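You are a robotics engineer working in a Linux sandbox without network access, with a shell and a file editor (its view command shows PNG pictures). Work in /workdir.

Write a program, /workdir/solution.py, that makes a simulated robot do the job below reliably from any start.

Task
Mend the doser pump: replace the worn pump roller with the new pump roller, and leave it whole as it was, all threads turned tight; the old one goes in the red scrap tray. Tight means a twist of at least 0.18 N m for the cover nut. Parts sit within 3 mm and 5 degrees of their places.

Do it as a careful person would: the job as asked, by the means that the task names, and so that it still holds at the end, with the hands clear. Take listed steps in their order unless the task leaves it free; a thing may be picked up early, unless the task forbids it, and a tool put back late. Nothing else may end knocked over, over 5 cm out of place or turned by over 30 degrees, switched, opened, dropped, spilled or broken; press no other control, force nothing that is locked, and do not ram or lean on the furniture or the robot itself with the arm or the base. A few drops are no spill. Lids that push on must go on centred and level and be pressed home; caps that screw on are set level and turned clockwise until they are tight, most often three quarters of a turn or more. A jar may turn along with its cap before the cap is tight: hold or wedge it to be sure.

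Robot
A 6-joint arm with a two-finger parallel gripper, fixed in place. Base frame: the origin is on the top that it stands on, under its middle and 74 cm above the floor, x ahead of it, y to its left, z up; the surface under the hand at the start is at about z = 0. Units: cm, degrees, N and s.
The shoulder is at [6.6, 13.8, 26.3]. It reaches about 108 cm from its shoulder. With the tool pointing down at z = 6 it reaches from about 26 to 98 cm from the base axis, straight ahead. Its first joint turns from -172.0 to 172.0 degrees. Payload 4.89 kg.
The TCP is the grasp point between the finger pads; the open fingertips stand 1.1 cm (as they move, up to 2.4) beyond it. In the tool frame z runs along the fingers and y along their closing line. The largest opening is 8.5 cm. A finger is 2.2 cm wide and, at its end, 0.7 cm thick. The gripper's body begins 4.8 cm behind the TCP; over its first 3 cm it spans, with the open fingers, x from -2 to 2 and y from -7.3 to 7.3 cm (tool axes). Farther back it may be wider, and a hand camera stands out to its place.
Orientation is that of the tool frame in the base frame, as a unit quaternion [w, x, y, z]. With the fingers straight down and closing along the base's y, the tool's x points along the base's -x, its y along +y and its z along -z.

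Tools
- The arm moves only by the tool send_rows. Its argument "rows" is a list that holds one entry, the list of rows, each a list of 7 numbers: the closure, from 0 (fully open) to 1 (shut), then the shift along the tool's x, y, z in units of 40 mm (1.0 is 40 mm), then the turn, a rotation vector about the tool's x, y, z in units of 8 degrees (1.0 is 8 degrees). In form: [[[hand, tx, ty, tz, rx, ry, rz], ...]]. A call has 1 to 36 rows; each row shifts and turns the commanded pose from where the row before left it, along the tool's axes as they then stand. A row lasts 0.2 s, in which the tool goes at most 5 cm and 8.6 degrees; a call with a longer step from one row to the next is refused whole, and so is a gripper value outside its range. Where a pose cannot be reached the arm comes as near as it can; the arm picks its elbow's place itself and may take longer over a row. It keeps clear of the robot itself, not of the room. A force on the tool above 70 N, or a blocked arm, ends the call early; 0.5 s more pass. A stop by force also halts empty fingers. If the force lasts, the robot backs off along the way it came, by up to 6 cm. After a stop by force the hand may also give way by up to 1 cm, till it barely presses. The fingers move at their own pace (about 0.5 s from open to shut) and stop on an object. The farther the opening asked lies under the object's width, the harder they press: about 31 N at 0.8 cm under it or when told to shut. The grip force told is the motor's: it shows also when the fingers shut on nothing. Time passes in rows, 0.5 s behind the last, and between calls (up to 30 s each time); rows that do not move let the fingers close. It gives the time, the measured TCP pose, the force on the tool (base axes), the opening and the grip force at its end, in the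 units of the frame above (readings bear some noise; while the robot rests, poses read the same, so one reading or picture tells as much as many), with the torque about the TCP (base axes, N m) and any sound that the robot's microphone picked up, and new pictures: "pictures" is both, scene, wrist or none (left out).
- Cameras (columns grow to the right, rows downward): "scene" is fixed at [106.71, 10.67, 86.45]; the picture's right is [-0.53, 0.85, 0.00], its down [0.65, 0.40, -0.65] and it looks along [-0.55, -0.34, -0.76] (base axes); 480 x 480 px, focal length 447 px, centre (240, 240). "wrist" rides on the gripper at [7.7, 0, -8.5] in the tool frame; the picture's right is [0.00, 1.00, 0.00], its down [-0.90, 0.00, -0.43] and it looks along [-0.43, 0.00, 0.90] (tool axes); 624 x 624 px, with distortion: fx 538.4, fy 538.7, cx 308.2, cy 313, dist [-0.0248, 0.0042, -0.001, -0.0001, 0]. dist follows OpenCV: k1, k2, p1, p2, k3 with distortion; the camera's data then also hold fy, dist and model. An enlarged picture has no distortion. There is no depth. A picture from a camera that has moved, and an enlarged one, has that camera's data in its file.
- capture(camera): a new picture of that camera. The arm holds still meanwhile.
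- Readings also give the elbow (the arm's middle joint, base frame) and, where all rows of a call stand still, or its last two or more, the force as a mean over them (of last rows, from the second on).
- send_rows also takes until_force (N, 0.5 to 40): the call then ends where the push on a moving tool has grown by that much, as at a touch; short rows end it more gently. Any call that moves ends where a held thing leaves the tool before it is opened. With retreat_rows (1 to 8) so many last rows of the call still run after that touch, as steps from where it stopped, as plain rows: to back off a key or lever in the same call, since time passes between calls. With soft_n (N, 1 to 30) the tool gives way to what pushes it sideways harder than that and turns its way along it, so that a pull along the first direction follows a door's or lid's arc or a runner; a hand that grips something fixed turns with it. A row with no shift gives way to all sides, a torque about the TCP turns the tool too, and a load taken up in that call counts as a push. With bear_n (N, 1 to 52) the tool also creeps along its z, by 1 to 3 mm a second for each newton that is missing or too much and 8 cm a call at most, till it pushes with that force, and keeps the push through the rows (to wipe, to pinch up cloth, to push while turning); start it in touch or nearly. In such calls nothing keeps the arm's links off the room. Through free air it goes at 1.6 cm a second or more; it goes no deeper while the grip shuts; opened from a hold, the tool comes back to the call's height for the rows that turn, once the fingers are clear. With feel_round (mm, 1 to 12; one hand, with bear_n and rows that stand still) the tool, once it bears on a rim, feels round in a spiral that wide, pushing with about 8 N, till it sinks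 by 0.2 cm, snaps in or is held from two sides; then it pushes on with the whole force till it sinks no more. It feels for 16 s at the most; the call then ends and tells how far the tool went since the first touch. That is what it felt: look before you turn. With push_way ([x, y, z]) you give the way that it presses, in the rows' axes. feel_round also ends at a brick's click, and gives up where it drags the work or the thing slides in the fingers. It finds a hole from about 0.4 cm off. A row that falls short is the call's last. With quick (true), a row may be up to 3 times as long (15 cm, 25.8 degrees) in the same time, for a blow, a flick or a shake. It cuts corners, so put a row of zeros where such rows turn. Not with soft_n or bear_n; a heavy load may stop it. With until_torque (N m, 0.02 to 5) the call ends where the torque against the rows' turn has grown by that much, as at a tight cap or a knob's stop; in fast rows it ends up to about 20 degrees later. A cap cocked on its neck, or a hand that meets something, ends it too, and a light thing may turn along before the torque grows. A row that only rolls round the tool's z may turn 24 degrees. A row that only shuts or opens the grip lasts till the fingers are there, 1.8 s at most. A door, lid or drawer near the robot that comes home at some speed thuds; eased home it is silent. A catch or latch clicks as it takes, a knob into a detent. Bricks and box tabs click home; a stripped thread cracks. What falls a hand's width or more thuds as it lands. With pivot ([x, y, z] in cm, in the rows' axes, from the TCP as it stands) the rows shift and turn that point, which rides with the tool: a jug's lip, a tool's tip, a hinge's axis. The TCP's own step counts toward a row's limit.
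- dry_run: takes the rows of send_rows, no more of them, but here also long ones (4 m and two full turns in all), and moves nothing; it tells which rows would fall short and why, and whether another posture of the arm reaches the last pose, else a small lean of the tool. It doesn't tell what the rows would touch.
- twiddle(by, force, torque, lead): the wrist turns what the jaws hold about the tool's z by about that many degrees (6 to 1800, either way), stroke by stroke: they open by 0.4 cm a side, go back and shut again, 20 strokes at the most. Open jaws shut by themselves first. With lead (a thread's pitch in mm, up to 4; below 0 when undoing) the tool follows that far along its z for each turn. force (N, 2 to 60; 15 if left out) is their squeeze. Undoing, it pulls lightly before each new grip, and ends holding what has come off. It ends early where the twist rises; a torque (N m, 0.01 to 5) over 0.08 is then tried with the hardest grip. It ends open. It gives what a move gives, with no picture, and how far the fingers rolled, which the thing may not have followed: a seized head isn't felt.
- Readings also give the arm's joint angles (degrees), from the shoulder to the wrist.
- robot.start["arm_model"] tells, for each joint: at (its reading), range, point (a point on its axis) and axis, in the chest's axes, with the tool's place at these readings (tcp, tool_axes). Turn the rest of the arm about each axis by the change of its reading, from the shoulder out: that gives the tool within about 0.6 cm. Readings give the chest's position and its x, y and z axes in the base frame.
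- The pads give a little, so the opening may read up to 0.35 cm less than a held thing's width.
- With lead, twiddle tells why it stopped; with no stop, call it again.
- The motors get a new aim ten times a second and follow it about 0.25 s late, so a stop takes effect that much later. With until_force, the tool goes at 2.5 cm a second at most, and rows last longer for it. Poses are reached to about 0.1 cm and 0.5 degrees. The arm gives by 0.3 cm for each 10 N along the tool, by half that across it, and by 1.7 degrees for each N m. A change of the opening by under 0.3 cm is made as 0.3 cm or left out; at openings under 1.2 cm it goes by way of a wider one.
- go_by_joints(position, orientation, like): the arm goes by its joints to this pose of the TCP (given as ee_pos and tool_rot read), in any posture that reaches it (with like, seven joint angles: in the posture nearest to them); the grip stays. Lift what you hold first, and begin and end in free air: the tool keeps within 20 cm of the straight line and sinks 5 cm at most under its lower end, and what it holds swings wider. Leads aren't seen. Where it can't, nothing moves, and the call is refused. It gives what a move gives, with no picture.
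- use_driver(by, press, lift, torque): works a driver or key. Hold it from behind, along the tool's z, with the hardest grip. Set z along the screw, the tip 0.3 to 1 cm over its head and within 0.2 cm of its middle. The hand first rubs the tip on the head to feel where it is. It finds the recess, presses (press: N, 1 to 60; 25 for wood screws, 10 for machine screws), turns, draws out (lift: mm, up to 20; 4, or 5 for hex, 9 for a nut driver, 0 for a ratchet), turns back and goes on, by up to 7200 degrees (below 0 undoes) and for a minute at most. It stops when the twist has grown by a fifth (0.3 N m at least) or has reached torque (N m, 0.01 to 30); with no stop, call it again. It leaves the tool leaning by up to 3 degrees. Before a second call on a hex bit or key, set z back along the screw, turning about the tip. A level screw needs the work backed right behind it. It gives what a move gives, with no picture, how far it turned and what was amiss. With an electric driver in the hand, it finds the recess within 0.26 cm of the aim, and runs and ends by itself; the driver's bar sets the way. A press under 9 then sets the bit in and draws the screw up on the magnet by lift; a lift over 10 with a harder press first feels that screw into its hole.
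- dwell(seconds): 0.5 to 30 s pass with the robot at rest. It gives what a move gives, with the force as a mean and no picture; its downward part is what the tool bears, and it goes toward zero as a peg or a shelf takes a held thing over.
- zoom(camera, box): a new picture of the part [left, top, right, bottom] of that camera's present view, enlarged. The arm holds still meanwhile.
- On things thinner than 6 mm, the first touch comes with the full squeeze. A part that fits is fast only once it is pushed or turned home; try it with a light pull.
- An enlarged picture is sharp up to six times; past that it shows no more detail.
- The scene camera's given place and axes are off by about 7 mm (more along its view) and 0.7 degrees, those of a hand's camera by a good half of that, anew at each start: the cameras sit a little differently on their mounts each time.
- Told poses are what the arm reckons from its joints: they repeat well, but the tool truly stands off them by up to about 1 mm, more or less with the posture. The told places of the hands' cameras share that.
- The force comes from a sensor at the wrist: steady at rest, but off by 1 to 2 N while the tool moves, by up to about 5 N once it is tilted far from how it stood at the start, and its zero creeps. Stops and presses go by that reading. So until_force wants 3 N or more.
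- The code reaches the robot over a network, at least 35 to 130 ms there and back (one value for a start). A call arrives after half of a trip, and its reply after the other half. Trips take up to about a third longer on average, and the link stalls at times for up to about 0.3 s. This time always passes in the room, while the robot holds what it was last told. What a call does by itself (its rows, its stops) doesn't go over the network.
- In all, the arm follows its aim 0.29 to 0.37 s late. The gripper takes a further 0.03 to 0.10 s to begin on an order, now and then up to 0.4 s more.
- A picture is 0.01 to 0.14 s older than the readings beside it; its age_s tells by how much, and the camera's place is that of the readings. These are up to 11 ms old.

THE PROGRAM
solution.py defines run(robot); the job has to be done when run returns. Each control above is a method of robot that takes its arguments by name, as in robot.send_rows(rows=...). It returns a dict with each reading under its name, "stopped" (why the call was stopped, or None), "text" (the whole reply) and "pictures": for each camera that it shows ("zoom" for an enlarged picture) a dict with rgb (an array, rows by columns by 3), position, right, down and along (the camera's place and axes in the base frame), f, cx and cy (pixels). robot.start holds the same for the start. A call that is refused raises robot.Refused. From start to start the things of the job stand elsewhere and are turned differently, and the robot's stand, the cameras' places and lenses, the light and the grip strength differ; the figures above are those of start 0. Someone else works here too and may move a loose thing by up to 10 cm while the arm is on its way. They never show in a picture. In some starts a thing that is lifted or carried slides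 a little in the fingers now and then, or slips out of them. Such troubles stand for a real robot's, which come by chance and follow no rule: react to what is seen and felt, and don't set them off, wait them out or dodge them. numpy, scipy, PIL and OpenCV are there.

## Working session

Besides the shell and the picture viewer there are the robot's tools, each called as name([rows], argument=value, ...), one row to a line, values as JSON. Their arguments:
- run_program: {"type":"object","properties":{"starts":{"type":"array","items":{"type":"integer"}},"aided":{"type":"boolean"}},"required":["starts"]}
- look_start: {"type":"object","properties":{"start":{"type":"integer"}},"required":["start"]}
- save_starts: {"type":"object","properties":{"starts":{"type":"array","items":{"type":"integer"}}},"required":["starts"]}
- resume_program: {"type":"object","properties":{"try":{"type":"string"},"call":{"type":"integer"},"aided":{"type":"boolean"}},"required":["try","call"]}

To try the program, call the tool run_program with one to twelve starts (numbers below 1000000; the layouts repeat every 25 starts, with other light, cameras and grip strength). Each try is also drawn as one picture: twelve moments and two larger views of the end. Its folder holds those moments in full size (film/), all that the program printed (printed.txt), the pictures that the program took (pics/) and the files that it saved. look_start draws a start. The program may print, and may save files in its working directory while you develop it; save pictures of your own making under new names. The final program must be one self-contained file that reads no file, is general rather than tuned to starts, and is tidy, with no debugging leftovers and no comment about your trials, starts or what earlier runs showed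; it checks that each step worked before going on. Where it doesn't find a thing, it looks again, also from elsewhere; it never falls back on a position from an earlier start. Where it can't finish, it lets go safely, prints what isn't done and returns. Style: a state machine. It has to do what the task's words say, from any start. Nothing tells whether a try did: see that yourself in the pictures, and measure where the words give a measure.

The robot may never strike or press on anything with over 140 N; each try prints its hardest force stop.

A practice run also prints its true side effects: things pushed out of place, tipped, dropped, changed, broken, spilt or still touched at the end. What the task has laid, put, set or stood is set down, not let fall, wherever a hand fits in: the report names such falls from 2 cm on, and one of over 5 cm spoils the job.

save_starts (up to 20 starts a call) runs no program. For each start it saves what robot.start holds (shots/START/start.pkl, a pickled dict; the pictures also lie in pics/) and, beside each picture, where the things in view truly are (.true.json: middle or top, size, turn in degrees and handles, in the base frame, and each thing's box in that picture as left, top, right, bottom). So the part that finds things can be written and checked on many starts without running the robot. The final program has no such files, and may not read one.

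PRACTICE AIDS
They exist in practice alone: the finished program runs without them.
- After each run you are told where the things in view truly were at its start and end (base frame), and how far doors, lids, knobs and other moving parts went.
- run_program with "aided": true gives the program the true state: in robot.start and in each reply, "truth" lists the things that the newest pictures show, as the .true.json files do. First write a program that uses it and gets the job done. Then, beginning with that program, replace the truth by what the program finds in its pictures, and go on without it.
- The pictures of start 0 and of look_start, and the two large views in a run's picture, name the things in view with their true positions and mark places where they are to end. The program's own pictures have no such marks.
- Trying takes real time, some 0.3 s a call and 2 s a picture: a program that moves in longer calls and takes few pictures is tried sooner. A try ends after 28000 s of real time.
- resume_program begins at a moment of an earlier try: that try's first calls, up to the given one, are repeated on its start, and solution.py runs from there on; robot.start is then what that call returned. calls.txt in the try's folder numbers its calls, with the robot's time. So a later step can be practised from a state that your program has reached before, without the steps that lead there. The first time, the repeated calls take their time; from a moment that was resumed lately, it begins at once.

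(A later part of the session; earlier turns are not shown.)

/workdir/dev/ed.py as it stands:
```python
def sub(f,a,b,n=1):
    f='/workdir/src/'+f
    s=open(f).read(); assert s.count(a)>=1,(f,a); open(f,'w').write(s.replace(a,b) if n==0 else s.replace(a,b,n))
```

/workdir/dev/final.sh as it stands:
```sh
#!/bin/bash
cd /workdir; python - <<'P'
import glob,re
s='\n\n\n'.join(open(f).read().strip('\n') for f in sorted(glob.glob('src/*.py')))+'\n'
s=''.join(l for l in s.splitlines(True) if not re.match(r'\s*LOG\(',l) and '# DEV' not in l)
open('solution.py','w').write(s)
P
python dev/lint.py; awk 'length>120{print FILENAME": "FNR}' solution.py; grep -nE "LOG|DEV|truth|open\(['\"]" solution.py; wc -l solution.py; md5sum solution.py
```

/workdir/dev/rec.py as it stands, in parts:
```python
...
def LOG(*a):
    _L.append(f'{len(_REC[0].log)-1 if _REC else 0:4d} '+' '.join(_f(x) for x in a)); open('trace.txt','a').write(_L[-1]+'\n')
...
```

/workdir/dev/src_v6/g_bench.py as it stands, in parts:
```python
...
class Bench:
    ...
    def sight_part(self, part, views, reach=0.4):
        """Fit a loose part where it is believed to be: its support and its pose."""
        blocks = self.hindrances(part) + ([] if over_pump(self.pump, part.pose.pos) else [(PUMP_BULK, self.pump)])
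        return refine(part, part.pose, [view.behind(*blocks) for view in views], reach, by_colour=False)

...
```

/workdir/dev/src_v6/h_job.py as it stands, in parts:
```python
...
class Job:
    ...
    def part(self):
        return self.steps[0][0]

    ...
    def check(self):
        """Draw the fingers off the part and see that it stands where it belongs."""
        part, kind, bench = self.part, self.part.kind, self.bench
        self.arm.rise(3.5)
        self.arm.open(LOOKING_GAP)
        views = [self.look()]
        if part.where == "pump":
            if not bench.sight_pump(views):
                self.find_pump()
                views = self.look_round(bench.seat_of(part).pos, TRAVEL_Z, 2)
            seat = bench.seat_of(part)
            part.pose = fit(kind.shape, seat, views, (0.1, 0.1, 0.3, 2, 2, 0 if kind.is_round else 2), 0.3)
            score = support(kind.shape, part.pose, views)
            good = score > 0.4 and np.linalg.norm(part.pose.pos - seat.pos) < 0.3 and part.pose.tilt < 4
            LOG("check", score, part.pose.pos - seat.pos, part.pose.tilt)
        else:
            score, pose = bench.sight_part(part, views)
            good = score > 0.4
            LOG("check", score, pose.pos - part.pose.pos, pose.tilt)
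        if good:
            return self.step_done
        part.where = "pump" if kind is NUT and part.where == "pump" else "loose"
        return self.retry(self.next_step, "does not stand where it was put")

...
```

```bash
cd /workdir && cat src/c_view.py src/d_find.py src/e_chart.py
```

```text
# ---------------------------------------------------------------- pictures

def tip_length(gap):
    """How far the fingertips stand beyond the TCP at this opening."""
    return float(np.interp(gap, [0, 2.5, 4, 5.5, 7, 8.5], [2.4, 2.36, 2.22, 1.98, 1.62, 1.1]))


def sample(image, pixels):
    flat = pixels.reshape(-1, 2).astype(np.float32)
    padded = np.pad(flat, ((0, -len(flat) % 1024), (0, 0))).reshape(-1, 1024, 2)
    values = cv2.remap(image, padded, None, cv2.INTER_LINEAR, borderMode=cv2.BORDER_REPLICATE)
    return values.reshape(-1, *image.shape[2:])[:len(flat)].reshape(*pixels.shape[:-1], *image.shape[2:])


def table_grey(rgb, cast=None):
    """Colour of the table, the commonest grey of a picture; cast is its hue where that is known."""
    pixels = rgb.reshape(-1, 3)[::7] + 1
    hue = pixels if cast is None else pixels / cast
    off = np.abs(hue / hue.sum(1, keepdims=True) - 1 / 3).max(1)
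    grey = (off < (0.045 if cast is None else 0.025)) & (pixels.mean(1) > 0.6 * np.median(pixels))
    colour = np.median(pixels[grey] if grey.sum() > 50 else pixels, axis=0)
    return colour if cast is None else cast * colour.mean() / cast.mean()


def tint(colours, name):
    """How well colours, relative to the table's, suit a colour name: from 0 to 1."""
    red, green, blue = np.moveaxis(colours, -1, 0) / (colours.sum(-1) + 0.1)
    value = {
        "green": lambda: np.minimum((green - red) / 0.02, (colours[..., 1] - 0.6) / 0.2),
        "teal": lambda: (np.minimum(green, blue) - red - 0.06) / 0.1,
        "glass": lambda: (blue - red) / 0.04,
        "brown": lambda: np.minimum(red - green, 2 * (green - blue)) / 0.1,
        "red": lambda: (red - green - 2 * np.abs(green - blue) - 0.1) / 0.15,
        "yellow": lambda: np.minimum(green - blue - 0.1, 0.2 - (red - green)) / 0.06,
        "black": lambda: (0.95 - colours.max(-1)) / 0.6,
        "white": lambda: np.log(np.where(red - blue > 0.12, 0.85, colours.min(-1)) / 0.6) / 1.2,
    }[name]()
    return np.clip(value, 0, 1).astype(np.float32)


class View:
    """A picture with its camera. Tool, gap and blocks (shape, pose) tell what is in the camera's way."""

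    def __init__(self, picture, tool=None, gap=None, mount=np.zeros(6), cast=None):
        self.rgb = np.asarray(picture["rgb"], np.float32)
        self.focal = np.array([picture["f"], picture.get("fy", picture["f"])])
        self.centre = np.array([picture["cx"], picture["cy"]]) - 0.5
        self.dist = np.array(picture.get("dist", np.zeros(5)), float)
        axes = np.column_stack([picture["right"], picture["down"], picture["along"]])
        self.told = Pose(picture["position"], Rotation.from_matrix(axes).as_matrix())
        self.tool, self.gap, self.cast, self.blocks = tool, gap, cast, []
        self.camera = self.mounted(mount)
        self.slopes = {}

    def mounted(self, mount):
        return self.told @ Pose().nudged(mount)

    def behind(self, *blocks):
        """The same view with more things in its way."""
        view = copy.copy(self)
        view.blocks = self.blocks + list(blocks)
        return view

    def from_hand(self):
        """The same view in the tool's frame, in which a held part stands still."""
        view = copy.copy(self)
        view.camera, view.tool = self.tool.inverse() @ self.camera, Pose()
        return view

    @cached_property
    def colours(self):
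        return ((cv2.GaussianBlur(self.rgb, (0, 0), 1.0) + 1) / table_grey(self.rgb, self.cast)).astype(np.float32)

    @cached_property
    def smooth(self):
        """Where the picture has no edges."""
        across, down, grain = self.slope(1.5)
        rough = np.sqrt((across ** 2 + down ** 2).sum(-1)) > 3 * grain + 0.012 * self.rgb.mean(-1)
        return ~ndimage.binary_closing(ndimage.binary_opening(rough), iterations=2)

    def project(self, points, camera=None):
        camera = camera or self.camera
        local = (points - camera.pos) @ camera.rot
        depth = np.maximum(local[..., 2], 0.1)
        x, y = np.clip(local[..., 0] / depth, -1.5, 1.5), np.clip(local[..., 1] / depth, -1.5, 1.5)
        k1, k2, p1, p2, k3 = self.dist
        r2 = x * x + y * y
        gain = 1 + r2 * (k1 + r2 * (k2 + r2 * k3))
        bent = np.stack([x * gain + 2 * p1 * x * y + p2 * (r2 + 2 * x * x),
                         y * gain + p1 * (r2 + 2 * y * y) + 2 * p2 * x * y], -1)
        return bent * self.focal + self.centre

    def scale(self, place):
        """Pixels per cm at a place."""
        return self.focal[0] / np.linalg.norm(place - self.camera.pos)

    def read(self, layer, points):
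        """A layer of the picture, read off at points in the room."""
        return sample(layer.astype(np.float32), self.project(points))

    def shows(self, points):
        pixels = self.project(points)
        shown = ((pixels > 3) & (pixels < np.array(self.rgb.shape[1::-1]) - 4)).all(-1)
        inside = points[shown]
        hidden = np.zeros(len(inside), bool) if self.tool is None else self.behind_fingers(inside)
        for shape, pose in self.blocks:
            hidden |= shape.hides(pose.inverse().apply(inside), pose.inverse().apply(self.camera.pos))
        shown[shown.copy()] = ~hidden
        return shown

    def behind_fingers(self, points):
        eye = self.tool.inverse().apply(self.camera.pos)
        way = self.tool.inverse().apply(points) - eye
        way[np.abs(way) < 1e-9] = 1e-9
        half, tip = self.gap / 2, tip_length(self.gap)
        hidden = np.zeros(len(points), bool)
        for side in (1, -1):
            for corners in ([(-1.3, half - 0.08, -6), (1.3, half + 1.0, tip + 0.15)],
                            [(-1.3, half + 0.5, -6), (1.3, half + 1.8, tip - 1.2)],
                            [(-2.2, half - 0.3, -6), (2.2, half + 4.0, tip - 3.6)]):
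                low, high = ((np.array(corner) * (1, side, 1) - eye) / way for corner in corners)
                enter, leave = np.minimum(low, high).max(-1), np.maximum(low, high).min(-1)
                hidden |= (enter < leave) & (enter < 1)
        return hidden

    def slope(self, blur):
        """Colour gradients across and down at this blur, and the level of their grain."""
        if blur not in self.slopes:
            smooth = cv2.GaussianBlur(self.rgb, (0, 0), blur)
            across, down = (cv2.Scharr(smooth, cv2.CV_32F, *way, scale=blur / 32) for way in ((1, 0), (0, 1)))
            grain = np.percentile(np.sqrt((across ** 2 + down ** 2).sum(-1)), 35)
            self.slopes[blur] = across, down, max(float(grain), 0.25)
        return self.slopes[blur]

    def strength(self, pixels, normals, blur):
        """Gradient along the normals less that across them, in units of the grain."""
        across, down, grain = self.slope(blur)
        gx, gy = sample(across, pixels), sample(down, pixels)
        nx, ny = normals[..., :1], normals[..., 1:]
        along = np.linalg.norm(gx * nx + gy * ny, axis=-1)
        return (along - np.linalg.norm(gy * nx - gx * ny, axis=-1)) / grain

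    def edges(self, shape, pose):
        """The shape's visible edge points in its own frame, their pixels and picture normals."""
        points, tangents = shape.outline(pose.inverse().apply(self.camera.pos))
        shown = self.shows(pose.apply(points))
        points, tangents = points[shown], tangents[shown]
        pixels = self.project(pose.apply(points))
        run = unit(self.project(pose.apply(points + 0.01 * tangents)) - pixels)
        _, spaced = np.unique(np.round(pixels / (0.22 * self.scale(pose.pos))) @ (1, 1e4), return_index=True)
        return points[spaced], pixels[spaced], run[spaced, ::-1] * (1, -1)

    def match(self, shape, pose, reach):
        """For each edge point, the picture's best edge within reach pixels along its normal."""
        points, pixels, normals = self.edges(shape, pose)
        if len(points) == 0:
            return points, pixels, normals, np.zeros(0)
        steps = np.arange(-reach - 1, reach + 1.1, 0.5)
        probes = pixels[:, None] + steps[:, None] * normals[:, None]
        side = 1.5 * normals[:, None, ::-1] * (1, -1)
        profile = sum(self.strength(probes + k * side, normals[:, None], 1.0) for k in (-1, 0, 1)) / 3
        before, middle, after = profile[:, :-2], profile[:, 1:-1], profile[:, 2:]
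        peaks = np.where((middle >= before) & (middle > after), np.maximum(middle, 0), 0)
        best = np.argmax(np.sqrt(peaks) * np.exp(-(steps[1:-1] / reach) ** 2), axis=1)
        index = np.arange(len(points)), best
        bend = np.minimum(before[index] - 2 * middle[index] + after[index], -1e-6)
        offset = steps[1:-1][best] + np.clip(0.25 * (before[index] - after[index]) / bend, -0.5, 0.5)
        return points, pixels + offset[:, None] * normals, normals, np.clip((peaks[index] - 1.2) / 3, 0, 1)

    def hits(self, shape, pose):
        """For each visible edge point of the shape, whether it lies on an edge of the picture."""
        slack = max(1.3, 0.05 * self.scale(pose.pos))
        points, found, _, weights = self.match(shape, pose, math.ceil(slack) + 1)
        miss = np.linalg.norm(found - self.project(pose.apply(points)), axis=1)
        return np.minimum(2 * weights, 1) * (miss < slack)


def support(shape, pose, views):
    """Share of the shape's visible edges that the pictures bear out."""
    hits = np.concatenate([view.hits(shape, pose) for view in views])
    return float(hits.sum() / max(len(hits), 30))


def fit(shape, pose, views, slack, reach=0.4, axes=np.eye(3), mount=None):
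    """Move the pose till the shape's edges lie on the pictures' edges.

    slack holds how far it may shift (cm) and turn (degrees) along and about the given axes.
    With mount, the hand camera's mounting error is fitted too and returned with the pose."""
    spread = np.r_[slack[:3], np.radians(slack[3:])]
    state = np.zeros(6)
    if mount is not None:
        spread = np.r_[spread, [0.5] * 3, [0.012] * 3]
        state = np.r_[state, mount]
    spread = np.maximum(spread, 1e-5)
    for share in (1, 1, 0.6, 0.35, 0.2, 0):
        if mount is not None:
            for view in views:
                view.camera = view.mounted(state[6:])
        widths = [max(2, round(share * reach * view.scale(pose.pos))) for view in views]
        matches = [view.match(shape, pose.nudged(state[:6], axes), width) for view, width in zip(views, widths)]
        trust = np.concatenate([match[3] for match in matches])
        softness = np.concatenate([np.full(len(match[3]), 0.3 * width) for match, width in zip(matches, widths)])

        def misses(values):
            placed = pose.nudged(values[:6], axes)
            cameras = [None if mount is None else view.mounted(values[6:]) for view in views]
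            return np.concatenate([((view.project(placed.apply(points), camera) - found) * normals).sum(1)
                                   for view, camera, (points, found, normals, _) in zip(views, cameras, matches)])

        miss = misses(state)
        slopes = np.column_stack([(misses(state + step) - miss) / 1e-4 for step in 1e-4 * np.eye(len(state))])
        step = np.zeros(len(state))
        for _ in range(5):
            weighted = slopes.T * trust / (1 + ((miss + slopes @ step) / softness) ** 2) / 4
            step = -np.linalg.solve(weighted @ slopes + np.diag(spread ** -2), weighted @ miss + state / spread ** 2)
        state = state + step
    placed = pose.nudged(state[:6], axes)
    return placed if mount is None else (placed, state[6:])


def scan(shape, views, poses, shifts, step):
    """Slide each pose by all the shifts, which lie step apart; the best of each, the best first."""
    ranked = []
    for pose in poses:
        total, count = np.zeros(len(shifts)), 0
        for view in views:
            points, _, normals = view.edges(shape, pose)
            if len(points):
                keep = np.linspace(0, len(points) - 1, min(len(points), 70)).astype(int)
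                pixels = view.project(pose.apply(points[keep]) + shifts[:, None])
                blur = float(np.clip(round(0.5 * step * view.scale(pose.pos)), 1, 5))
                strength = np.maximum(view.strength(pixels, normals[keep], blur), 0)
                total, count = total + (strength / (strength + 4)).sum(1), count + len(keep)
        ranked.append((total.max() / max(count, 30), Pose(pose.pos + shifts[total.argmax()], pose.rot)))
    return [pose for _, pose in sorted(ranked, key=lambda entry: -entry[0])]


# ---------------------------------------------------------------- finding things

CELL = 0.5


def plane(centre, span, z, step=CELL):
    """A level square of points round a centre; the first index runs along x."""
    side = np.arange(-span, span + step / 2, step)
    x, y = np.meshgrid(centre[0] + side, centre[1] + side, indexing="ij")
    return np.stack([x, y, np.full_like(x, z)], -1)


def painted(views, colour, points):
    """The mean tint that the pictures show at the points, and whether any shows them."""
    shown = [view.shows(points) for view in views]
    total = sum(view.read(tint(view.colours, colour), points) * mask for view, mask in zip(views, shown))
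    return (total / np.maximum(sum(shown), 1)).astype(np.float32), sum(shown) > 0


def search_pump(view, centre, span, pattern=PUMP_COLOURS):
    """Where the pump's colour pattern fits one picture best: a score and the rough pose."""
    layers = [painted([view], colour, plane(centre, span, z))[0] for colour, z, _ in pattern]
    places, stencil = plane(centre, span, 0), plane((0, 0), 12, 0)
    best = 0.0, None
    for yaw in range(0, 360, 4):
        x, y, _ = np.moveaxis(stencil @ turn("z", yaw), -1, 0)
        score = 1.0
        for layer, (_, _, region) in zip(layers, pattern):
            kernel = region(x, y).astype(np.float32)
            score = score * cv2.filter2D(layer, -1, kernel / kernel.sum(), borderType=cv2.BORDER_CONSTANT)
        if score.max() > best[0]:
            best = score.max(), Pose(places[np.unravel_index(score.argmax(), score.shape)], turn("z", yaw))
    return best


def search_tray(views, centre, span):
    """The middle of the red tray, or None."""
    places = plane(centre, span, TRAY_RIM / 2)
    red = ndimage.binary_closing(painted(views, "red", places)[0] > 0.4, iterations=2)
    depth = ndimage.distance_transform_edt(red) * CELL
    return raised(places[depth > depth.max() - 0.8].mean(0), TRAY_FLOOR) if depth.max() > 3.5 else None


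def patches(part, views, places, weights, count):
    """The places where a patch of the part's colour and size stands out most in all pictures alike."""
    sigma = 0.45 * min(part.kind.radius, 5) / CELL
    total, seeing = 0.0, 0
    for view in views:
        layer, shown = painted([view], part.colour, places)
        inner, outer = (ndimage.gaussian_filter(layer, size) / (ndimage.gaussian_filter(shown * 1.0, size) + 1e-3)
                        for size in (sigma, 3 * sigma))
        total, seeing = total + np.maximum(inner - outer, 0) ** 0.7 * shown, seeing + shown
    relief = total / (seeing + 2)
    peaks = (relief == ndimage.maximum_filter(relief, int(4 * sigma) + 1)) & (relief * weights > 0.02)
    return places[peaks][np.argsort(-(relief * weights)[peaks])][:count]


def resting_poses(kind, middle, tilt, propped):
    """The ways in which a part may lie at this tilt with its middle at a place."""
    level, step = tilt % 180 == 0, 20 if kind.is_round else 10
    yaws = [0] if level and kind.is_round else range(0, 180 if level else 360, step)
    hinges = "xy" if propped and not (level or kind.is_round) else "y"
    return [Pose(middle, turn("z", yaw) @ turn(hinge, tilt)) @ Pose((0, 0, -kind.height / 2))
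            for yaw in yaws for hinge in hinges]


def colour_lead(part, pose, views):
    """By how much the part's top suits its colour better than the ground round it does."""
    kind = part.kind
    middle = pose.apply((0, 0, kind.height / 2))
    if 45 < pose.tilt < 135:
        inside = pose.apply([(0, 0, share * kind.height) for share in (0.6, 0.7, 0.8)]) + 0.45 * kind.width * UP
    else:
        inside = pose.apply(circle(0, 0, 0.33 * kind.width, kind.height if pose.tilt < 90 else 0)[0])
    outside = circle(middle[0], middle[1], kind.radius + 1.8, middle[2])[0]
    (inner, inner_shown), (outer, outer_shown) = (painted(views, part.colour, ring) for ring in (inside, outside))
    if not inner_shown.any() or not outer_shown.any():
        return 0.0
    return float(np.median(inner[inner_shown]) - np.percentile(outer[outer_shown], 40))


def clutter(views, points):
    """Share of the points at which the pictures show edges."""
    rough = np.concatenate([view.read(~view.smooth, points)[view.shows(points)] for view in views])
    return float(rough.sum() / max(len(rough), 1))


def refine(part, pose, views, reach=0.4, by_colour=True, propped=False):
    """Fit a resting part to the pictures: its support and its pose. Colours mislead in the hand's shadow."""
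    lean = 8 if propped or abs(pose.axis[2]) < 0.998 else 0
    slack = (0.5, 0.5, 0.5 if propped else 0.15, lean, lean, 0 if part.kind.is_round and not lean else 6)
    pose = fit(part.kind.shape, pose, views, slack, reach)
    suits = np.clip(colour_lead(part, pose, views) / 0.08, 0, 1) if by_colour else 1
    return support(part.kind.shape, pose, views) / part.kind.clarity * suits - (0.05 if lean else 0), pose


def fits(part, guesses, views, propped):
    """Fits of the part from each guess; a promising one of a propped part is fitted once more."""
    for guess in guesses:
        score, pose = refine(part, guess, views, propped=propped)
        yield score, pose
        if propped and score > 0.3:
            yield refine(part, pose, views, propped=True)


def search_part(part, views, place, floors, propped):
    """Fits of the part near a place, lying on one of the floors or else propped on something above them."""
    kind, views = part.kind, [view for view in views if view.shows(place[None])[0]]
    if propped:
        span, step = min(0.9 + kind.radius / 2, 2.7), 0.3
        rests = [(tilt, np.arange(floors[0] + 1.1, floors[-1] + 2.6, 0.9)) for tilt in kind.leans]
    else:
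        span, step = 1.5, 0.25
        rests = [(tilt, np.add(floors, height)) for tilt, height in kind.rests]
    for tilt, heights in rests if views else []:
        shifts = np.vstack([plane((0, 0), span, z, step).reshape(-1, 3) for z in heights])
        guesses = scan(kind.shape, views, resting_poses(kind, raised(place, 0), tilt, propped), shifts, step)
        yield from fits(part, guesses[:3], views, propped)


def search_seat(part, views, seat, propped):
    """Fits of the part fallen back on its seat, or else caught on its pins or studs or slid off them."""
    if not propped:
        yield from fits(part, (seat, seat.lifted(THREAD)), views, propped)
        return
    kind, shifts = part.kind, np.array(list(itertools.product((-0.15, 0, 0.15), repeat=3)))
    for tilt, out, lift in kind.hangs:
        poses = [seat @ Pose(out * heading(way) + lift * UP, turn("z", way) @ turn("y", tilt) @ turn("z", spin - way))
                 for way in range(0, 360, 10 if out else 45) for spin in ([0] if kind.is_round else range(-24, 25, 6))]
        yield from fits(part, scan(kind.shape, views, poses, shifts, 0.15)[:6], views, propped)

# ---------------------------------------------------------------- free room

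def even_grey(view, points):
    share = view.colours / view.colours.sum(-1, keepdims=True)
    grey = (np.abs(share - 1 / 3).max(-1) < 0.022) & (view.colours.mean(-1) > 0.5)
    return view.read(ndimage.minimum_filter(grey & view.smooth, 3), points) > 0.5


def distance_outside(region):
    """Distance of each cell from a region, below zero inside it."""
    return (ndimage.distance_transform_edt(~region) - ndimage.distance_transform_edt(region)) * CELL


class Chart:
    """The table from above: where it is bare, and where something tall may stand."""
    SPAN = 62.0

    def __init__(self, views, pump):
        self.cells = plane(pump.pos, self.SPAN, 0)
        views = [view.behind((PUMP_BULK, pump)) for view in views]
        shown = [view.shows(self.cells) for view in views]
        even = np.any(shown, 0) & np.all([even_grey(view, self.cells) | ~mask for view, mask in zip(views, shown)], 0)
        labels, _ = ndimage.label(ndimage.binary_opening(even, iterations=2))
        areas = np.bincount(labels[np.linalg.norm(self.cells - pump.pos, axis=-1) < 30], minlength=2) * CELL ** 2
        table = np.isin(labels, 1 + np.flatnonzero(areas[1:] > 100))
        low = table | (distance_outside(over_pump(pump, self.cells)) < 1)
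        for colour, z in (("yellow", BOARD_TOP), ("red", TRAY_RIM / 2)):
            low |= ndimage.binary_opening(painted(views, colour, self.cells + z * UP)[0] > 0.3, iterations=8)
        bulky = ~low & (distance_outside(distance_outside(low) > 3.2) < 4.7)
        self.to_things = distance_outside(~table)
        self.to_tall = distance_outside(bulky)

    def read(self, layer, points):
        index = np.round((points[..., :2] - self.cells[0, 0, :2]) / CELL).astype(int)
        return layer[tuple(np.moveaxis(np.clip(index, 0, len(layer) - 1), -1, 0))]
```

```bash
cd /workdir && cat src/f_arm.py src/g_bench.py
```

```text
# ---------------------------------------------------------------- the arm

DOWN = np.diag([-1.0, 1.0, -1.0])
FULL_GAP = 8.5
ROLL_RANGE = 160.0
BASE_AXIS = np.array([6.0, 0.0, 0.0])
NEAR_REACH, FAR_REACH = 32.0, 82.0   # from the first joint's axis, with the tool pointing down
LEFTMOST = 50.0                      # farther left, the folded arm's elbow meets the robot's stand


def hand(place, yaw, lean=0.0):
    """The tool pointing down. Its camera looks along yaw; a lean above zero raises the camera."""
    return Pose(place, turn("z", yaw) @ DOWN @ turn("y", lean))


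def polar(place):
    """Distance and bearing from the first joint's axis, and height."""
    return np.array([apart(place, BASE_AXIS), bearing(raised(place, 0) - BASE_AXIS), place[2]])


def from_polar(distance, angle, z):
    return raised(BASE_AXIS + distance * heading(angle), z)


def within_reach(place):
    """The nearest place at which the hand can look down and roll."""
    distance, angle, z = polar(place)
    near = NEAR_REACH + (9 if angle > LEFTMOST else 0)
    return from_polar(np.clip(distance, near, FAR_REACH - max(0, z - 25)), angle, z)


def outward_lean(place):
    """The lean that the hand needs to get down to a place close to the robot."""
    return float(np.clip(2.8 * (29.7 - polar(place)[0]), 0, 27))


def facing(place):
    """The yaw at which the wrist's roll is in the middle of its range."""
    distance, angle, _ = polar(raised(place, 0))
    return angle - math.degrees(math.asin(min(1.0, 13.4 / distance)))


def roll(place, yaw):
    return wrap(yaw - facing(place))


def attitude(pose):
    """A tool pose's yaw, unwrapped as the wrist has it, and its lean as a rotation vector."""
    _, _, z, w = Rotation.from_matrix(pose.rot @ DOWN).as_quat()
    yaw = math.degrees(2 * math.atan2(z, w))
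    lean = Rotation.from_matrix(turn("z", -yaw) @ pose.rot @ DOWN).as_rotvec(degrees=True)
    return np.r_[facing(pose.pos) + roll(pose.pos, yaw), lean]


def between(start, goal, stride, swing):
    """Poses from start to goal, on an arc round the robot, in steps that fit a row."""
    first, last = (np.r_[polar(pose.pos), attitude(pose)] for pose in (start, goal))
    change = last - first
    length = math.hypot(change[0], max(first[0], last[0]) * math.radians(change[1]), change[2])
    count = max(1, math.ceil(length / stride), math.ceil(np.linalg.norm(change[3:]) / swing))
    return [Pose(from_polar(distance, angle, z),
                 turn("z", yaw) @ Rotation.from_rotvec(lean, degrees=True).as_matrix() @ DOWN)
            for distance, angle, z, yaw, *lean in np.linspace(first, last, count + 1)[1:]]


class Arm:
    """Moves of the tool. While it holds a part, any move raises Slipped once the part is gone."""

    def __init__(self, robot):
        self.robot, self.closure, self.held_width = robot, 0.0, None
        self.note(robot.start)

    def note(self, reply):
        w, x, y, z = reply["tool_rot"]
        self.pose = Pose(reply["ee_pos"], Rotation.from_quat([x, y, z, w]).as_matrix())
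        self.gap, self.force = reply["finger_gap"], np.array(reply["contact_force"])
        self.stopped = reply["stopped"]
        if self.held_width and self.gap < self.held_width - 0.6:
            self.held_width = None
            raise Slipped

    @property
    def yaw(self):
        return attitude(self.pose)[0]

    def send(self, rows, **options):
        """Send rows; tells whether something stopped them."""
        for first in range(0, len(rows), 36):
            self.note(self.robot.send_rows(rows=[rows[first:first + 36]], **options))
            if self.stopped:
                return True
        return False

    def still(self, count=1):
        return [[self.closure, 0, 0, 0, 0, 0, 0]] * count

    def rows(self, goals, stride=4.0, swing=8.0):
        rows, last = [], self.pose
        for goal in goals:
            for pose in between(last, goal, stride, swing):
                step = last.inverse() @ pose
                spin = Rotation.from_matrix(step.rot).as_rotvec(degrees=True)
                rows.append([self.closure, *(step.pos / 4).tolist(), *(spin / 8).tolist()])
                last = pose
            rows += self.still()
        return rows

    def reaches(self, *goals):
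        return "short" not in self.robot.dry_run(rows=[self.rows(goals, 30.0, 30.0)[:36]])["text"]

    def move(self, *goals, stride=4.0):
        """Go through the poses in free air."""
        if self.send(self.rows(goals, stride) + self.still()):
            raise Blocked(f"the arm was stopped: {self.stopped}")
        if np.linalg.norm(self.pose.pos - goals[-1].pos) > 1.0:
            raise Blocked("a place is out of reach")

    def feel(self, goal, force=3.0, stride=0.2):
        """Go slowly towards a pose; tells whether a touch ended the way."""
        return self.send(self.rows([goal], stride), until_force=force)

    def settle(self):
        """Bear down, giving way to the sides, so that the held part's chamfer draws it in."""
        self.send(self.still(12), bear_n=10, soft_n=1)
        self.send(self.rows([self.pose.lifted(np.clip(0.03 * self.force[2], 0, 0.3))]) + self.still())

    def feel_round(self):
        """Bear down and circle till the held part finds its hole."""
        self.send(self.still(3), bear_n=10, feel_round=2)

    def twist(self, torque):
        """Turn what is between the fingers clockwise; tells whether the twist rose to the torque."""
        self.aim_gap(self.gap)
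        reply = self.robot.twiddle(by=180, force=30, lead=10 * PITCH, torque=torque)
        self.note(reply)
        LOG("twiddle", reply["text"].replace("\n", " | ")[-330:])
        return "rose to the torque" in reply["text"]

    def rise(self, height):
        self.move(self.pose.lifted(height), stride=2.0)

    def roll_rows(self, angle, rate=22.0, lead=0.0):
        """Rows that raise the yaw by angle while the tool draws back by lead per turn."""
        count = max(1, math.ceil(abs(angle) / rate))
        return [[self.closure, 0, 0, -lead * angle / 360 / count / 4, 0, 0, -angle / count / 8]] * count

    def roll_to(self, yaw):
        if self.send(self.roll_rows(yaw - self.yaw) + self.still(2)):
            raise Blocked(f"the arm was stopped: {self.stopped}")

    def aim_gap(self, gap):
        """Set the opening that the next rows ask for."""
        self.closure, self.held_width = float(np.clip(1 - gap / FULL_GAP, 0, 1)), None

    def open(self, gap):
        self.aim_gap(gap)
        self.send(self.still(2))

    def grip(self, width):
        """Shut on a part; tells whether the opening matches its width."""
        self.open(0.0)
        self.held_width = width if abs(self.gap - width) < 0.4 else None
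        return self.held_width is not None


# ---------------------------------------------------------------- what stands where

LEAN_LOW, LEAN_HIGH = -36.0, 56.0    # the hand's leans that bring a lying part upright
STANDING = 35.0                      # tilt up to which a part is taken from its top
SEEN, SURE = 0.5, 0.7                # support at which a thing counts as seen, and as seen beyond doubt

# Level discs that wrap the hand: place in the tool's frame, radius, and how far it hangs below that.
HAND = np.array([(0, 2.4, 1.2, 1.4, 1.2), (0, -2.4, 1.2, 1.4, 1.2),
                 (0, 4.3, -3.5, 2.4, 1.8), (0, -4.3, -3.5, 2.4, 1.8),
                 (0, 0, -9, 4.5, 3.5), (8.3, 0, -8.5, 3.2, 2.4), (0, 0, -17, 6, 4), (0, 0, -24, 14, 11)])
CAMERA_DISC = 5


@dataclass(eq=False)
class Part:
    name: str
    kind: Kind
    colour: str
    seat: tuple            # its place in the pump's frame
    where: str = "pump"    # pump, hand, loose or tray
    pose: Pose = None      # where it was last seen or put
    spot: Pose = None      # where it waits while the pump is open
    flip: float = 0.0      # 180 if the hand took it off the pump from the other side
    tries: int = 0
    balked: tuple = ()     # yaws at which the hand met something on its way down to it
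    missed: tuple = ()     # places at which a close look did not find it

    @property
    def bulk(self):
        return self.kind.shape.swollen(0.3), self.pose

    @property
    def middle(self):
        return self.pose.apply((0, 0, self.kind.height / 2))

    @property
    def lies(self):
        return STANDING < self.pose.tilt < 180 - STANDING

    @property
    def upturned(self):
        return self.pose.tilt >= 180 - STANDING

    def grip(self, yaw):
        """Where along its bore the fingers meet it at this yaw, and its width there."""
        _, along_bar, along_bore = np.abs(heading(yaw + 90) @ self.pose.rot) > 0.7
        if self.kind is BRIDGE and self.upturned and along_bar:
            return 0.25, 2 * BRIDGE.radius
        return (self.kind.height / 2, self.kind.height) if along_bore else (self.kind.waist, self.kind.width)


def grip_height(kind):
    return kind.height - kind.bite + tip_length(kind.width)


def grip_pose(part, yaw, lean=0.0):
    """The tool round a part: along its bore if it stands, else with the fingertips just off the ground."""
    kind, pose = part.kind, part.pose
    if pose.tilt < STANDING:
        tips = Pose(pose.apply((0, 0, kind.height - kind.bite)), levelling(pose.axis).T @ hand(UP, yaw, lean).rot)
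        return tips @ Pose((0, 0, -tip_length(kind.width)))
    along, width = part.grip(yaw)
    tool = hand(pose.apply((0, 0, along)), yaw, lean)
    spare = tool.pos[2] - kind.shape.lowest(pose) - 0.3 - 1.1 * abs(math.sin(math.radians(lean)))
    return tool @ Pose((0, 0, spare / math.cos(math.radians(lean)) - tip_length(width)))


class Bench:
    """What is known of the pump, its parts and the table round them."""

    def __init__(self):
        self.nuts = [Part(f"cover nut {number}", NUT, "black", (x, 0, NUT_SEAT))
                     for number, x in ((1, STUD_X), (2, -STUD_X))]
        self.cover = Part("cover", COVER, "glass", (0, 0, COVER_SEAT))
        self.bridge = Part("rotor bridge", BRIDGE, "teal", (0, 0, BRIDGE_SEAT))
        self.worn = Part("worn roller", ROLLER, "brown", (0, -PIN_Y, ROLLER_SEAT))
        self.sound = Part("sound roller", ROLLER, "white", (0, PIN_Y, ROLLER_SEAT))
        self.new = Part("new roller", ROLLER, "white", self.worn.seat, "loose")
        self.parts = [*self.nuts, self.cover, self.bridge, self.worn, self.sound, self.new]
        self.pump = self.chart = self.tray = self.in_work = None
        self.shunned = []

    # ---- the pump

    def seat_of(self, part):
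        return self.pump @ Pose(part.seat)

    def pump_shape(self):
        return sum((part.kind.shape.at(*part.seat) for part in self.parts if part.where == "pump"), HOUSING)

    def set_pump(self, pose):
        self.pump = pose
        for part in self.parts:
            if part.where == "pump":
                part.pose = self.seat_of(part)

    def sight_pump(self, views, guess=None):
        """Correct the pump's pose by close pictures; tells whether the pump is there."""
        shape = self.pump_shape()
        pose = fit(shape, guess or self.pump, views, (0.3, 0.3, 0, 0, 0, 1.5), reach=0.25)
        LOG("pump", (pose.pos - self.pump.pos)[:2], wrap(pose.yaw - self.pump.yaw), support(shape, pose, views))
        if support(shape, pose, views) < 0.37:
            return False
        self.set_pump(pose)
        return True

    def spot_pump(self, views):
        """Search the pictures for the pump, whole or open; tells whether it was found."""
        _, rough = max((search_pump(view, self.pump.pos, 26, PUMP_COLOURS[:2]) for view in views),
                       key=lambda entry: entry[0])
        if rough is None:
            return False
        turns = [rough @ Pose(rot=turn("z", angle)) for angle in np.arange(-15, 15.1, 1.5)]
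        guesses = scan(self.pump_shape(), views, turns, plane((0, 0), 2.5, 0, 0.2).reshape(-1, 3), 0.2)
        return self.sight_pump(views, guesses[0])

    # ---- loose parts

    def hindrances(self, part):
        """The other parts, as far as they hide what is behind them."""
        return [other.bulk for other in self.parts if other is not part and other.pose
                and other.where != "hand" and not (other is self.cover and other.where == "pump")]

    def sight_part(self, part, views, reach=0.4):
        """Fit a loose part where it is believed to be: its support and its pose."""
        blocks = self.hindrances(part) + ([] if over_pump(self.pump, part.pose.pos) else [(PUMP_BULK, self.pump)])
        return refine(part, part.pose, [view.behind(*blocks) for view in views], reach, by_colour=False)

    def candidates(self, part, views, centre, span, propped):
        """Fits of a loose part at the likeliest places on the table and, if it was seen before, on the pump."""
        levels = [((0, BOARD_TOP), False)]
        if part.pose:
            levels += [((BODY_TOP + 0.2, COVER_TOP if self.cover.where == "pump" else BRIDGE_SEAT), True)]
        for floors, on_pump in levels:
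            places = plane(centre, span, floors[0] + 0.4 + 0.6 * part.kind.height)
            weights = np.interp(self.chart.read(self.chart.to_tall, places), (-6, -5, 0, 3), (0, 0.5, 0.6, 1))
            seeing = views if on_pump else [view.behind((PUMP_BULK, self.pump)) for view in views]
            count = (3 if on_pump else 2) if propped else 5 if part.pose else 8
            for place in patches(part, seeing, places, weights * (over_pump(self.pump, places) == on_pump), count):
                yield from search_part(part, seeing, place, floors, propped)
        if part.pose:
            seat = self.seat_of(part)
            yield from search_part(part, views, seat.pos, part.seat[2:], propped)
            yield from search_seat(part, views, seat, propped)

    def spot_part(self, part, views, centre, span):
        """Search the pictures for a loose part, lying flat or else propped up; tells whether it was found."""
        views = [view.behind(*self.hindrances(part)) for view in views]
        taken = [other.middle for other in self.parts if other is not part and other.pose and other.kind is not COVER]
        found = []
        for propped in (False, True):
            if not any(score > SURE for score, _ in found):
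                for score, pose in self.candidates(part, views, centre, span, propped):
                    middle = pose.apply((0, 0, part.kind.height / 2))
                    if part.kind is COVER or all(np.linalg.norm(middle - place) > 1.8 for place in taken):
                        found.append((score - 0.15 * sum(apart(middle, place) < 2 for place in part.missed), pose))
        _, pose = max((entry for entry in found if entry[0] > SEEN), default=(0, None),
                      key=lambda entry: entry[0] - apart(entry[1].pos, centre) / 200)
        LOG("spotted", part.name, _, pose and (pose.pos, pose.tilt), sorted([entry[0] for entry in found])[::-1][:4])
        self.found = found  # DEV
        if pose is None:
            return False
        if part.kind is ROLLER and pose.axis[2] < 0:
            pose = pose @ Pose((0, 0, ROLLER.height), turn("y", 180))
        if part.pose and pose.rot[:, 0] @ part.pose.rot[:, 0] < 0:
            pose = pose @ Pose(rot=turn("z", 180))
        part.pose = pose
        return True

    # ---- room

    def solids(self):
        """Drums (x, y, radius, top) round the pump and the parts that lie, or are to lie, beside it."""
        drums = [(*self.pump.apply((x, y, 0))[:2], radius, top) for x, y, radius, _, top in PUMP_BULK.drums]
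        for part in self.parts:
            pose = part.pose if part.where == "loose" else part.spot
            if pose and part is not self.in_work:
                drums += [(*pose.apply((x, y, top))[:2], radius, pose.pos[2] + top)
                          for x, y, radius, _, top in part.kind.shape.drums + part.kind.shape.glass]
        return drums + self.shunned

    def hand_room(self, places, rot):
        """For a tool at each of the places, the level room round each disc of the hand."""
        points = np.asarray(places)[..., None, :] + HAND[:, :3] @ rot.T
        level = points[..., 2] - HAND[:, 4]
        room = self.chart.read(self.chart.to_tall, points) + np.where(level > 10, 0.35 * level, 0)
        room = np.where(level < TRAY_RIM + 0.5, self.chart.read(self.chart.to_things, points), room)
        room = np.where(level > 27, 99, room)
        for x, y, radius, top in self.solids():
            distance = np.hypot(points[..., 0] - x, points[..., 1] - y) - radius
            room = np.where(level < top, np.minimum(room, distance), room)
        return room - HAND[:, 3]

    def crowding(self, places, rot, first=0):
        return (np.maximum(2.5 - self.hand_room(places, rot)[..., first:], 0) ** 2).sum(-1)

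    def free_places(self, footprint):
        """Places within reach, and how far a footprint (x, y, radius) stays from all things at each."""
        places = self.chart.cells[::2, ::2].reshape(-1, 3)
        places = places[self.chart.read(self.chart.to_things, places) > 2]
        way = places - BASE_AXIS
        distance, angle = np.linalg.norm(way, axis=1), np.degrees(np.arctan2(way[:, 1], way[:, 0]))
        places = places[(distance > NEAR_REACH) & (distance < FAR_REACH) & (angle < LEFTMOST)]
        points = places[:, None] + footprint * (1, 1, 0)
        room = self.chart.read(self.chart.to_things, points)
        for x, y, radius, _ in self.solids():
            room = np.minimum(room, np.hypot(points[..., 0] - x, points[..., 1] - y) - radius)
        return places, (room - footprint[:, 2]).min(1)

    def choose_spot(self, kind):
        """A pose on bare table near the pump, with room for the part and for the hand."""
        drums = np.array(kind.shape.drums + kind.shape.glass)
        best = math.inf, None
        for yaw in range(0, 360, 20):
            places, room = self.free_places(np.c_[(drums[:, :3] @ turn("z", yaw).T)[:, :2], drums[:, 2]])
            cost = (np.linalg.norm(places - self.pump.pos, axis=1) / 8 + 0.5 * np.maximum(6 - room, 0) ** 2
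                    + self.crowding(places + grip_height(kind) * UP, hand(UP, yaw + kind.across).rot)
                    + 0.02 * np.maximum(16 - self.chart.read(self.chart.to_tall, places), 0) ** 2
                    + 0.03 * np.maximum(NEAR_REACH + 8 - np.linalg.norm(places - BASE_AXIS, axis=1), 0) ** 2
                    + np.where(room < 0.5, math.inf, 0))
            if len(cost) and cost.min() < best[0]:
                best = cost.min(), Pose(places[cost.argmin()], turn("z", yaw))
        if best[1] is None:
            raise Trouble("there is no room to lay a part down")
        return best[1]

    def leaning_sites(self, near):
        """Places on bare table, each with a yaw at which the hand can lean both ways; the best first."""
        places, room = self.free_places(np.array([(0, 0, 3.0)]))
        sites = []
        for yaw in range(0, 360, 15):
            cost = np.linalg.norm(places - near, axis=1) / 15 + 0.5 * np.maximum(6 - room, 0) ** 2
            cost += sum(self.crowding(places + 2.7 * UP, hand(UP, yaw, lean).rot) for lean in (LEAN_LOW, LEAN_HIGH))
            cost += 0.3 * np.maximum(np.linalg.norm(places + 20 * heading(yaw), axis=1) - 80, 0)
            fitting = (index for index in np.argsort(cost) if abs(roll(places[index], yaw)) < 90)
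            sites += [(cost[index], places[index], yaw) for index in itertools.islice(fitting, 0, 40, 10)]
        sites.sort(key=lambda site: site[0])
        LOG("sites", sites[:2])
        return [site[1:] for site in sites]

    def choose_sweep(self, place):
        """The widest range of yaws through which the hand can roll over a nut."""
        rolls = np.arange(-ROLL_RANGE, ROLL_RANGE + 1, 10)
        rooms = [self.hand_room(place, hand(place, facing(place) + angle).rot)[CAMERA_DISC] for angle in rolls]
        for steps in (30, 25, 20, 15):
            least = np.lib.stride_tricks.sliding_window_view(rooms, steps + 1).min(1)
            if least.max() > 1.5:
                break
        return facing(place) + rolls[[least.argmax(), least.argmax() + steps]]
```

```bash
cd /workdir && python - <<'P'
import sys
sys.path.insert(0,'dev')
from ed import sub
sub('h_job.py','''            score, pose = bench.sight_part(part, views)
            good = score > 0.4
            LOG("check", score, pose.pos - part.pose.pos, pose.tilt)
''','''            good = bench.sight_part(part, views)[0] > 0.4
            LOG("check", good)
''')
P
bash dev/final.sh; python -c "import solution; print('ok')"; ls runs | tail -15; ls runs/025_start110 runs/025_start110/film
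```

```text
undefined in move {'stride'}
attributes set, never read: set()
1677 solution.py
fbe082bea7f7de17c7c961969ed87c02  solution.py
ok
022_start11
023_start3
024_start11
025_start100
025_start101
025_start102
025_start103
025_start104
025_start105
025_start106
025_start107
025_start108
025_start109
025_start110
025_start111
runs/025_start110:
calls.txt
film
film.png
log.pkl
pics
printed.txt
solution.py
trace.txt

runs/025_start110/film:
00_0s.png
01_25s.png
02_96s.png
03_122s.png
04_154s.png
05_224s.png
06_280s.png
07_391s.png
08_484s.png
09_610s.png
10_839s.png
11_907s.png
```

run_program(starts=[12,13,14,15,16,17], aided=false)

```text
start 12: the program ran to its end; ended at 892 s after 420 calls; force stops 0; side effects: none; picture: runs/026_start12/film.png
truly, at the start (base frame, cm): doser pump middle [41.9, -16.4, 4.8], turned -68.0 degrees; pump roller middle [32.1, -3.2, 1.2], turned -136.0 degrees; pump roller middle [45.2, -15.1, 7.4], turned -68.0 degrees; rotor bridge middle [42.9, -16.1, 9.7], turned -68.0 degrees; pump cover middle [42.9, -16.1, 9.4], turned -68.0 degrees; cover nut middle [40.3, -9.8, 9.6], turned -68.0 degrees; cover nut middle [45.4, -22.4, 9.6], turned -68.0 degrees; worn pump roller middle [40.5, -17.0, 7.4], turned -68.0 degrees; doser scrap tray top [63.5, -28.8, 0.4], turned -19.0 degrees; amber cup middle [71.8, -5.3, 4.6], turned 131.0 degrees; red scrap tray middle [63.5, -28.8, 1.5], turned -19.0 degrees; doser pump leaflet middle [50.5, 26.9, 13.3], turned -45.0 degrees
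truly, at the end (base frame, cm): doser pump middle [41.8, -16.4, 4.8], turned -67.0 degrees; pump roller middle [40.5, -17.0, 7.4], turned 180.0 degrees; pump roller middle [45.1, -15.1, 7.4], turned -67.0 degrees; rotor bridge middle [42.8, -16.0, 9.7], turned -67.0 degrees; pump cover middle [42.8, -15.9, 9.4], turned -67.0 degrees; cover nut middle [40.1, -9.7, 9.6], turned -16.0 degrees; cover nut middle [45.4, -22.3, 9.6], turned -49.0 degrees; worn pump roller middle [63.4, -28.7, 1.6], turned 165.0 degrees; doser scrap tray top [63.5, -28.8, 0.4], turned -19.0 degrees; red scrap tray middle [63.5, -28.8, 1.5], turned -19.0 degrees; amber cup middle [71.8, -5.3, 4.6], turned 131.0 degrees
The pump is mended.

start 13: the program ran to its end; ended at 926 s after 428 calls; force stops 0; side effects: none; picture: runs/026_start13/film.png
truly, at the start (base frame, cm): doser pump middle [58.7, -22.4, 4.8], turned -153.0 degrees; pump roller middle [69.2, -38.7, 1.2], turned 42.0 degrees; pump roller middle [60.3, -25.6, 7.4], turned -153.0 degrees; rotor bridge middle [59.2, -23.3, 9.7], turned -153.0 degrees; pump cover middle [59.2, -23.3, 9.4], turned -153.0 degrees; cover nut middle [65.3, -20.3, 9.6], turned -153.0 degrees; cover nut middle [53.1, -26.4, 9.6], turned -153.0 degrees; worn pump roller middle [58.1, -21.1, 7.4], turned -153.0 degrees; doser scrap tray top [31.7, -22.9, 0.4], turned -154.0 degrees; red scrap tray middle [31.7, -22.9, 1.5], turned -154.0 degrees
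truly, at the end (base frame, cm): doser pump middle [58.7, -22.3, 4.8], turned -153.0 degrees; pump roller middle [58.0, -20.9, 7.4], turned 52.0 degrees; pump roller middle [60.3, -25.4, 7.4], turned -153.0 degrees; rotor bridge middle [59.1, -23.2, 9.7], turned -153.0 degrees; pump cover middle [59.1, -23.1, 9.4], turned -153.0 degrees; cover nut middle [65.2, -20.0, 9.6], turned -11.0 degrees; cover nut middle [53.1, -26.3, 9.6], turned -158.0 degrees; worn pump roller middle [31.4, -23.0, 1.6], turned -30.0 degrees; doser scrap tray top [31.7, -22.9, 0.4], turned -154.0 degrees; doser pump leaflet middle [72.6, -52.5, 13.3], turned -179.0 degrees; red scrap tray middle [31.7, -22.9, 1.5], turned -154.0 degrees; amber cup middle [35.5, -47.0, 4.6], turned -4.0 degrees
The pump is mended.

start 14: the program ran to its end; ended at 973 s after 431 calls; force stops 0; side effects: none; picture: runs/026_start14/film.png
truly, at the start (base frame, cm): doser pump middle [47.9, -11.0, 4.8], turned -30.0 degrees; pump roller middle [34.6, 19.1, 2.0], turned 2.0 degrees; pump roller middle [49.6, -8.0, 7.4], turned -30.0 degrees; rotor bridge middle [48.4, -10.2, 9.7], turned -30.0 degrees; pump cover middle [48.4, -10.2, 9.4], turned -30.0 degrees; cover nut middle [42.5, -6.7, 9.6], turned -30.0 degrees; cover nut middle [54.2, -13.6, 9.6], turned -30.0 degrees; worn pump roller middle [47.1, -12.3, 7.4], turned -30.0 degrees; doser scrap tray top [61.8, -28.0, 0.4], turned -24.0 degrees; amber cup middle [71.8, -5.3, 4.6], turned 131.0 degrees; doser pump leaflet middle [50.1, 27.1, 13.3], turned -44.0 degrees
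truly, at the end (base frame, cm): doser pump middle [47.8, -11.0, 4.8], turned -30.0 degrees; pump roller middle [47.0, -12.3, 7.4], turned -53.0 degrees; pump roller middle [49.5, -8.0, 7.4], turned -30.0 degrees; rotor bridge middle [48.3, -10.2, 9.7], turned -30.0 degrees; pump cover middle [48.3, -10.2, 9.4], turned -30.0 degrees; cover nut middle [42.4, -6.7, 9.6], turned 171.0 degrees; cover nut middle [54.2, -13.5, 9.6], turned 67.0 degrees; worn pump roller middle [61.7, -28.2, 1.6], turned 166.0 degrees; doser scrap tray top [61.8, -28.0, 0.4], turned -24.0 degrees; amber cup middle [71.8, -5.3, 4.6], turned 131.0 degrees; red scrap tray middle [61.8, -28.0, 1.5], turned -24.0 degrees; doser pump leaflet middle [50.1, 27.1, 13.3], turned -44.0 degrees
The pump is mended.

start 15: the program ran to its end; ended at 912 s after 412 calls; force stops 0; side effects: none; picture: runs/026_start15/film.png
truly, at the start (base frame, cm): doser pump middle [54.9, -16.3, 4.8], turned -175.0 degrees; pump roller middle [91.1, -30.1, 2.0], turned -128.0 degrees; pump roller middle [55.3, -19.8, 7.4], turned -175.0 degrees; rotor bridge middle [55.0, -17.3, 9.7], turned -175.0 degrees; pump cover middle [55.0, -17.3, 9.4], turned -175.0 degrees; cover nut middle [61.8, -16.7, 9.6], turned -175.0 degrees; cover nut middle [48.3, -17.9, 9.6], turned -175.0 degrees; worn pump roller middle [54.8, -14.8, 7.4], turned -175.0 degrees; doser scrap tray top [28.9, -24.9, 0.4], turned 168.0 degrees; red scrap tray middle [28.9, -24.9, 1.5], turned 168.0 degrees; amber cup middle [35.5, -47.0, 4.6], turned -4.0 degrees
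truly, at the end (base frame, cm): doser pump middle [54.8, -16.3, 4.8], turned -176.0 degrees; pump roller middle [54.7, -14.8, 7.4], turned 175.0 degrees; pump roller middle [55.1, -19.7, 7.4], turned -176.0 degrees; rotor bridge middle [55.0, -17.2, 9.7], turned -176.0 degrees; pump cover middle [54.9, -17.2, 9.4], turned -176.0 degrees; cover nut middle [61.7, -16.7, 9.6], turned 112.0 degrees; cover nut middle [48.1, -17.8, 9.6], turned -33.0 degrees; worn pump roller middle [29.0, -25.1, 1.6], turned -45.0 degrees; doser scrap tray top [28.9, -24.9, 0.4], turned 168.0 degrees; red scrap tray middle [28.9, -24.9, 1.5], turned 168.0 degrees
The pump is mended.

start 16: the program ran to its end; ended at 880 s after 398 calls; force stops 0; side effects: none; picture: runs/026_start16/film.png
truly, at the start (base frame, cm): doser pump middle [33.7, -12.1, 4.8], turned -66.0 degrees; pump roller middle [42.1, 5.0, 1.2], turned 174.0 degrees; pump roller middle [36.9, -10.6, 7.4], turned -66.0 degrees; rotor bridge middle [34.7, -11.7, 9.7], turned -66.0 degrees; pump cover middle [34.7, -11.7, 9.4], turned -66.0 degrees; cover nut middle [31.9, -5.5, 9.6], turned -66.0 degrees; cover nut middle [37.4, -17.9, 9.6], turned -66.0 degrees; worn pump roller middle [32.4, -12.7, 7.4], turned -66.0 degrees; doser scrap tray top [58.8, -24.3, 0.4], turned -28.0 degrees
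truly, at the end (base frame, cm): doser pump middle [33.7, -12.1, 4.8], turned -66.0 degrees; pump roller middle [32.3, -12.8, 7.4], turned 108.0 degrees; pump roller middle [36.9, -10.7, 7.4], turned -66.0 degrees; rotor bridge middle [34.6, -11.7, 9.7], turned -66.0 degrees; pump cover middle [34.7, -11.7, 9.4], turned -66.0 degrees; cover nut middle [31.8, -5.5, 9.6], turned 160.0 degrees; cover nut middle [37.4, -17.9, 9.6], turned 34.0 degrees; worn pump roller middle [58.8, -24.3, 1.6], turned 105.0 degrees; doser scrap tray top [58.8, -24.3, 0.4], turned -28.0 degrees; red scrap tray middle [58.8, -24.3, 1.5], turned -28.0 degrees
The pump is mended.

start 17: the program ran to its end; ended at 846 s after 394 calls; force stops 0; side effects: none; picture: runs/026_start17/film.png
truly, at the start (base frame, cm): doser pump middle [58.0, -23.2, 4.8], turned 174.0 degrees; pump roller middle [73.8, -19.4, 2.0], turned 180.0 degrees; pump roller middle [57.7, -26.7, 7.4], turned 174.0 degrees; rotor bridge middle [57.9, -24.2, 9.7], turned 174.0 degrees; pump cover middle [57.9, -24.2, 9.4], turned 174.0 degrees; cover nut middle [64.7, -24.9, 9.6], turned 174.0 degrees; cover nut middle [51.1, -23.5, 9.6], turned 174.0 degrees; worn pump roller middle [58.2, -21.7, 7.4], turned 174.0 degrees; doser scrap tray top [30.0, -28.9, 0.4], turned 155.0 degrees; doser pump leaflet middle [70.7, -49.8, 13.3], turned 169.0 degrees; amber cup middle [35.5, -47.0, 4.6], turned -4.0 degrees; red scrap tray middle [30.0, -28.9, 1.5], turned 155.0 degrees
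truly, at the end (base frame, cm): doser pump middle [57.9, -23.2, 4.8], turned 174.0 degrees; pump roller middle [58.1, -21.6, 7.4], turned 100.0 degrees; pump roller middle [57.5, -26.6, 7.4], turned 174.0 degrees; rotor bridge middle [57.8, -24.2, 9.7], turned 174.0 degrees; pump cover middle [57.8, -24.2, 9.4], turned 174.0 degrees; cover nut middle [64.5, -24.9, 9.6], turned 63.0 degrees; cover nut middle [51.0, -23.4, 9.6], turned -82.0 degrees; worn pump roller middle [30.1, -29.2, 1.6], turned -45.0 degrees; doser scrap tray top [30.0, -28.9, 0.4], turned 155.0 degrees; doser pump leaflet middle [70.7, -49.8, 13.3], turned 169.0 degrees; yellow parts board middle [83.0, -19.4, 1.1], turned 160.0 degrees; amber cup middle [35.5, -47.0, 4.6], turned -4.0 degrees; red scrap tray middle [30.0, -28.9, 1.5], turned 155.0 degrees
The pump is mended.
```

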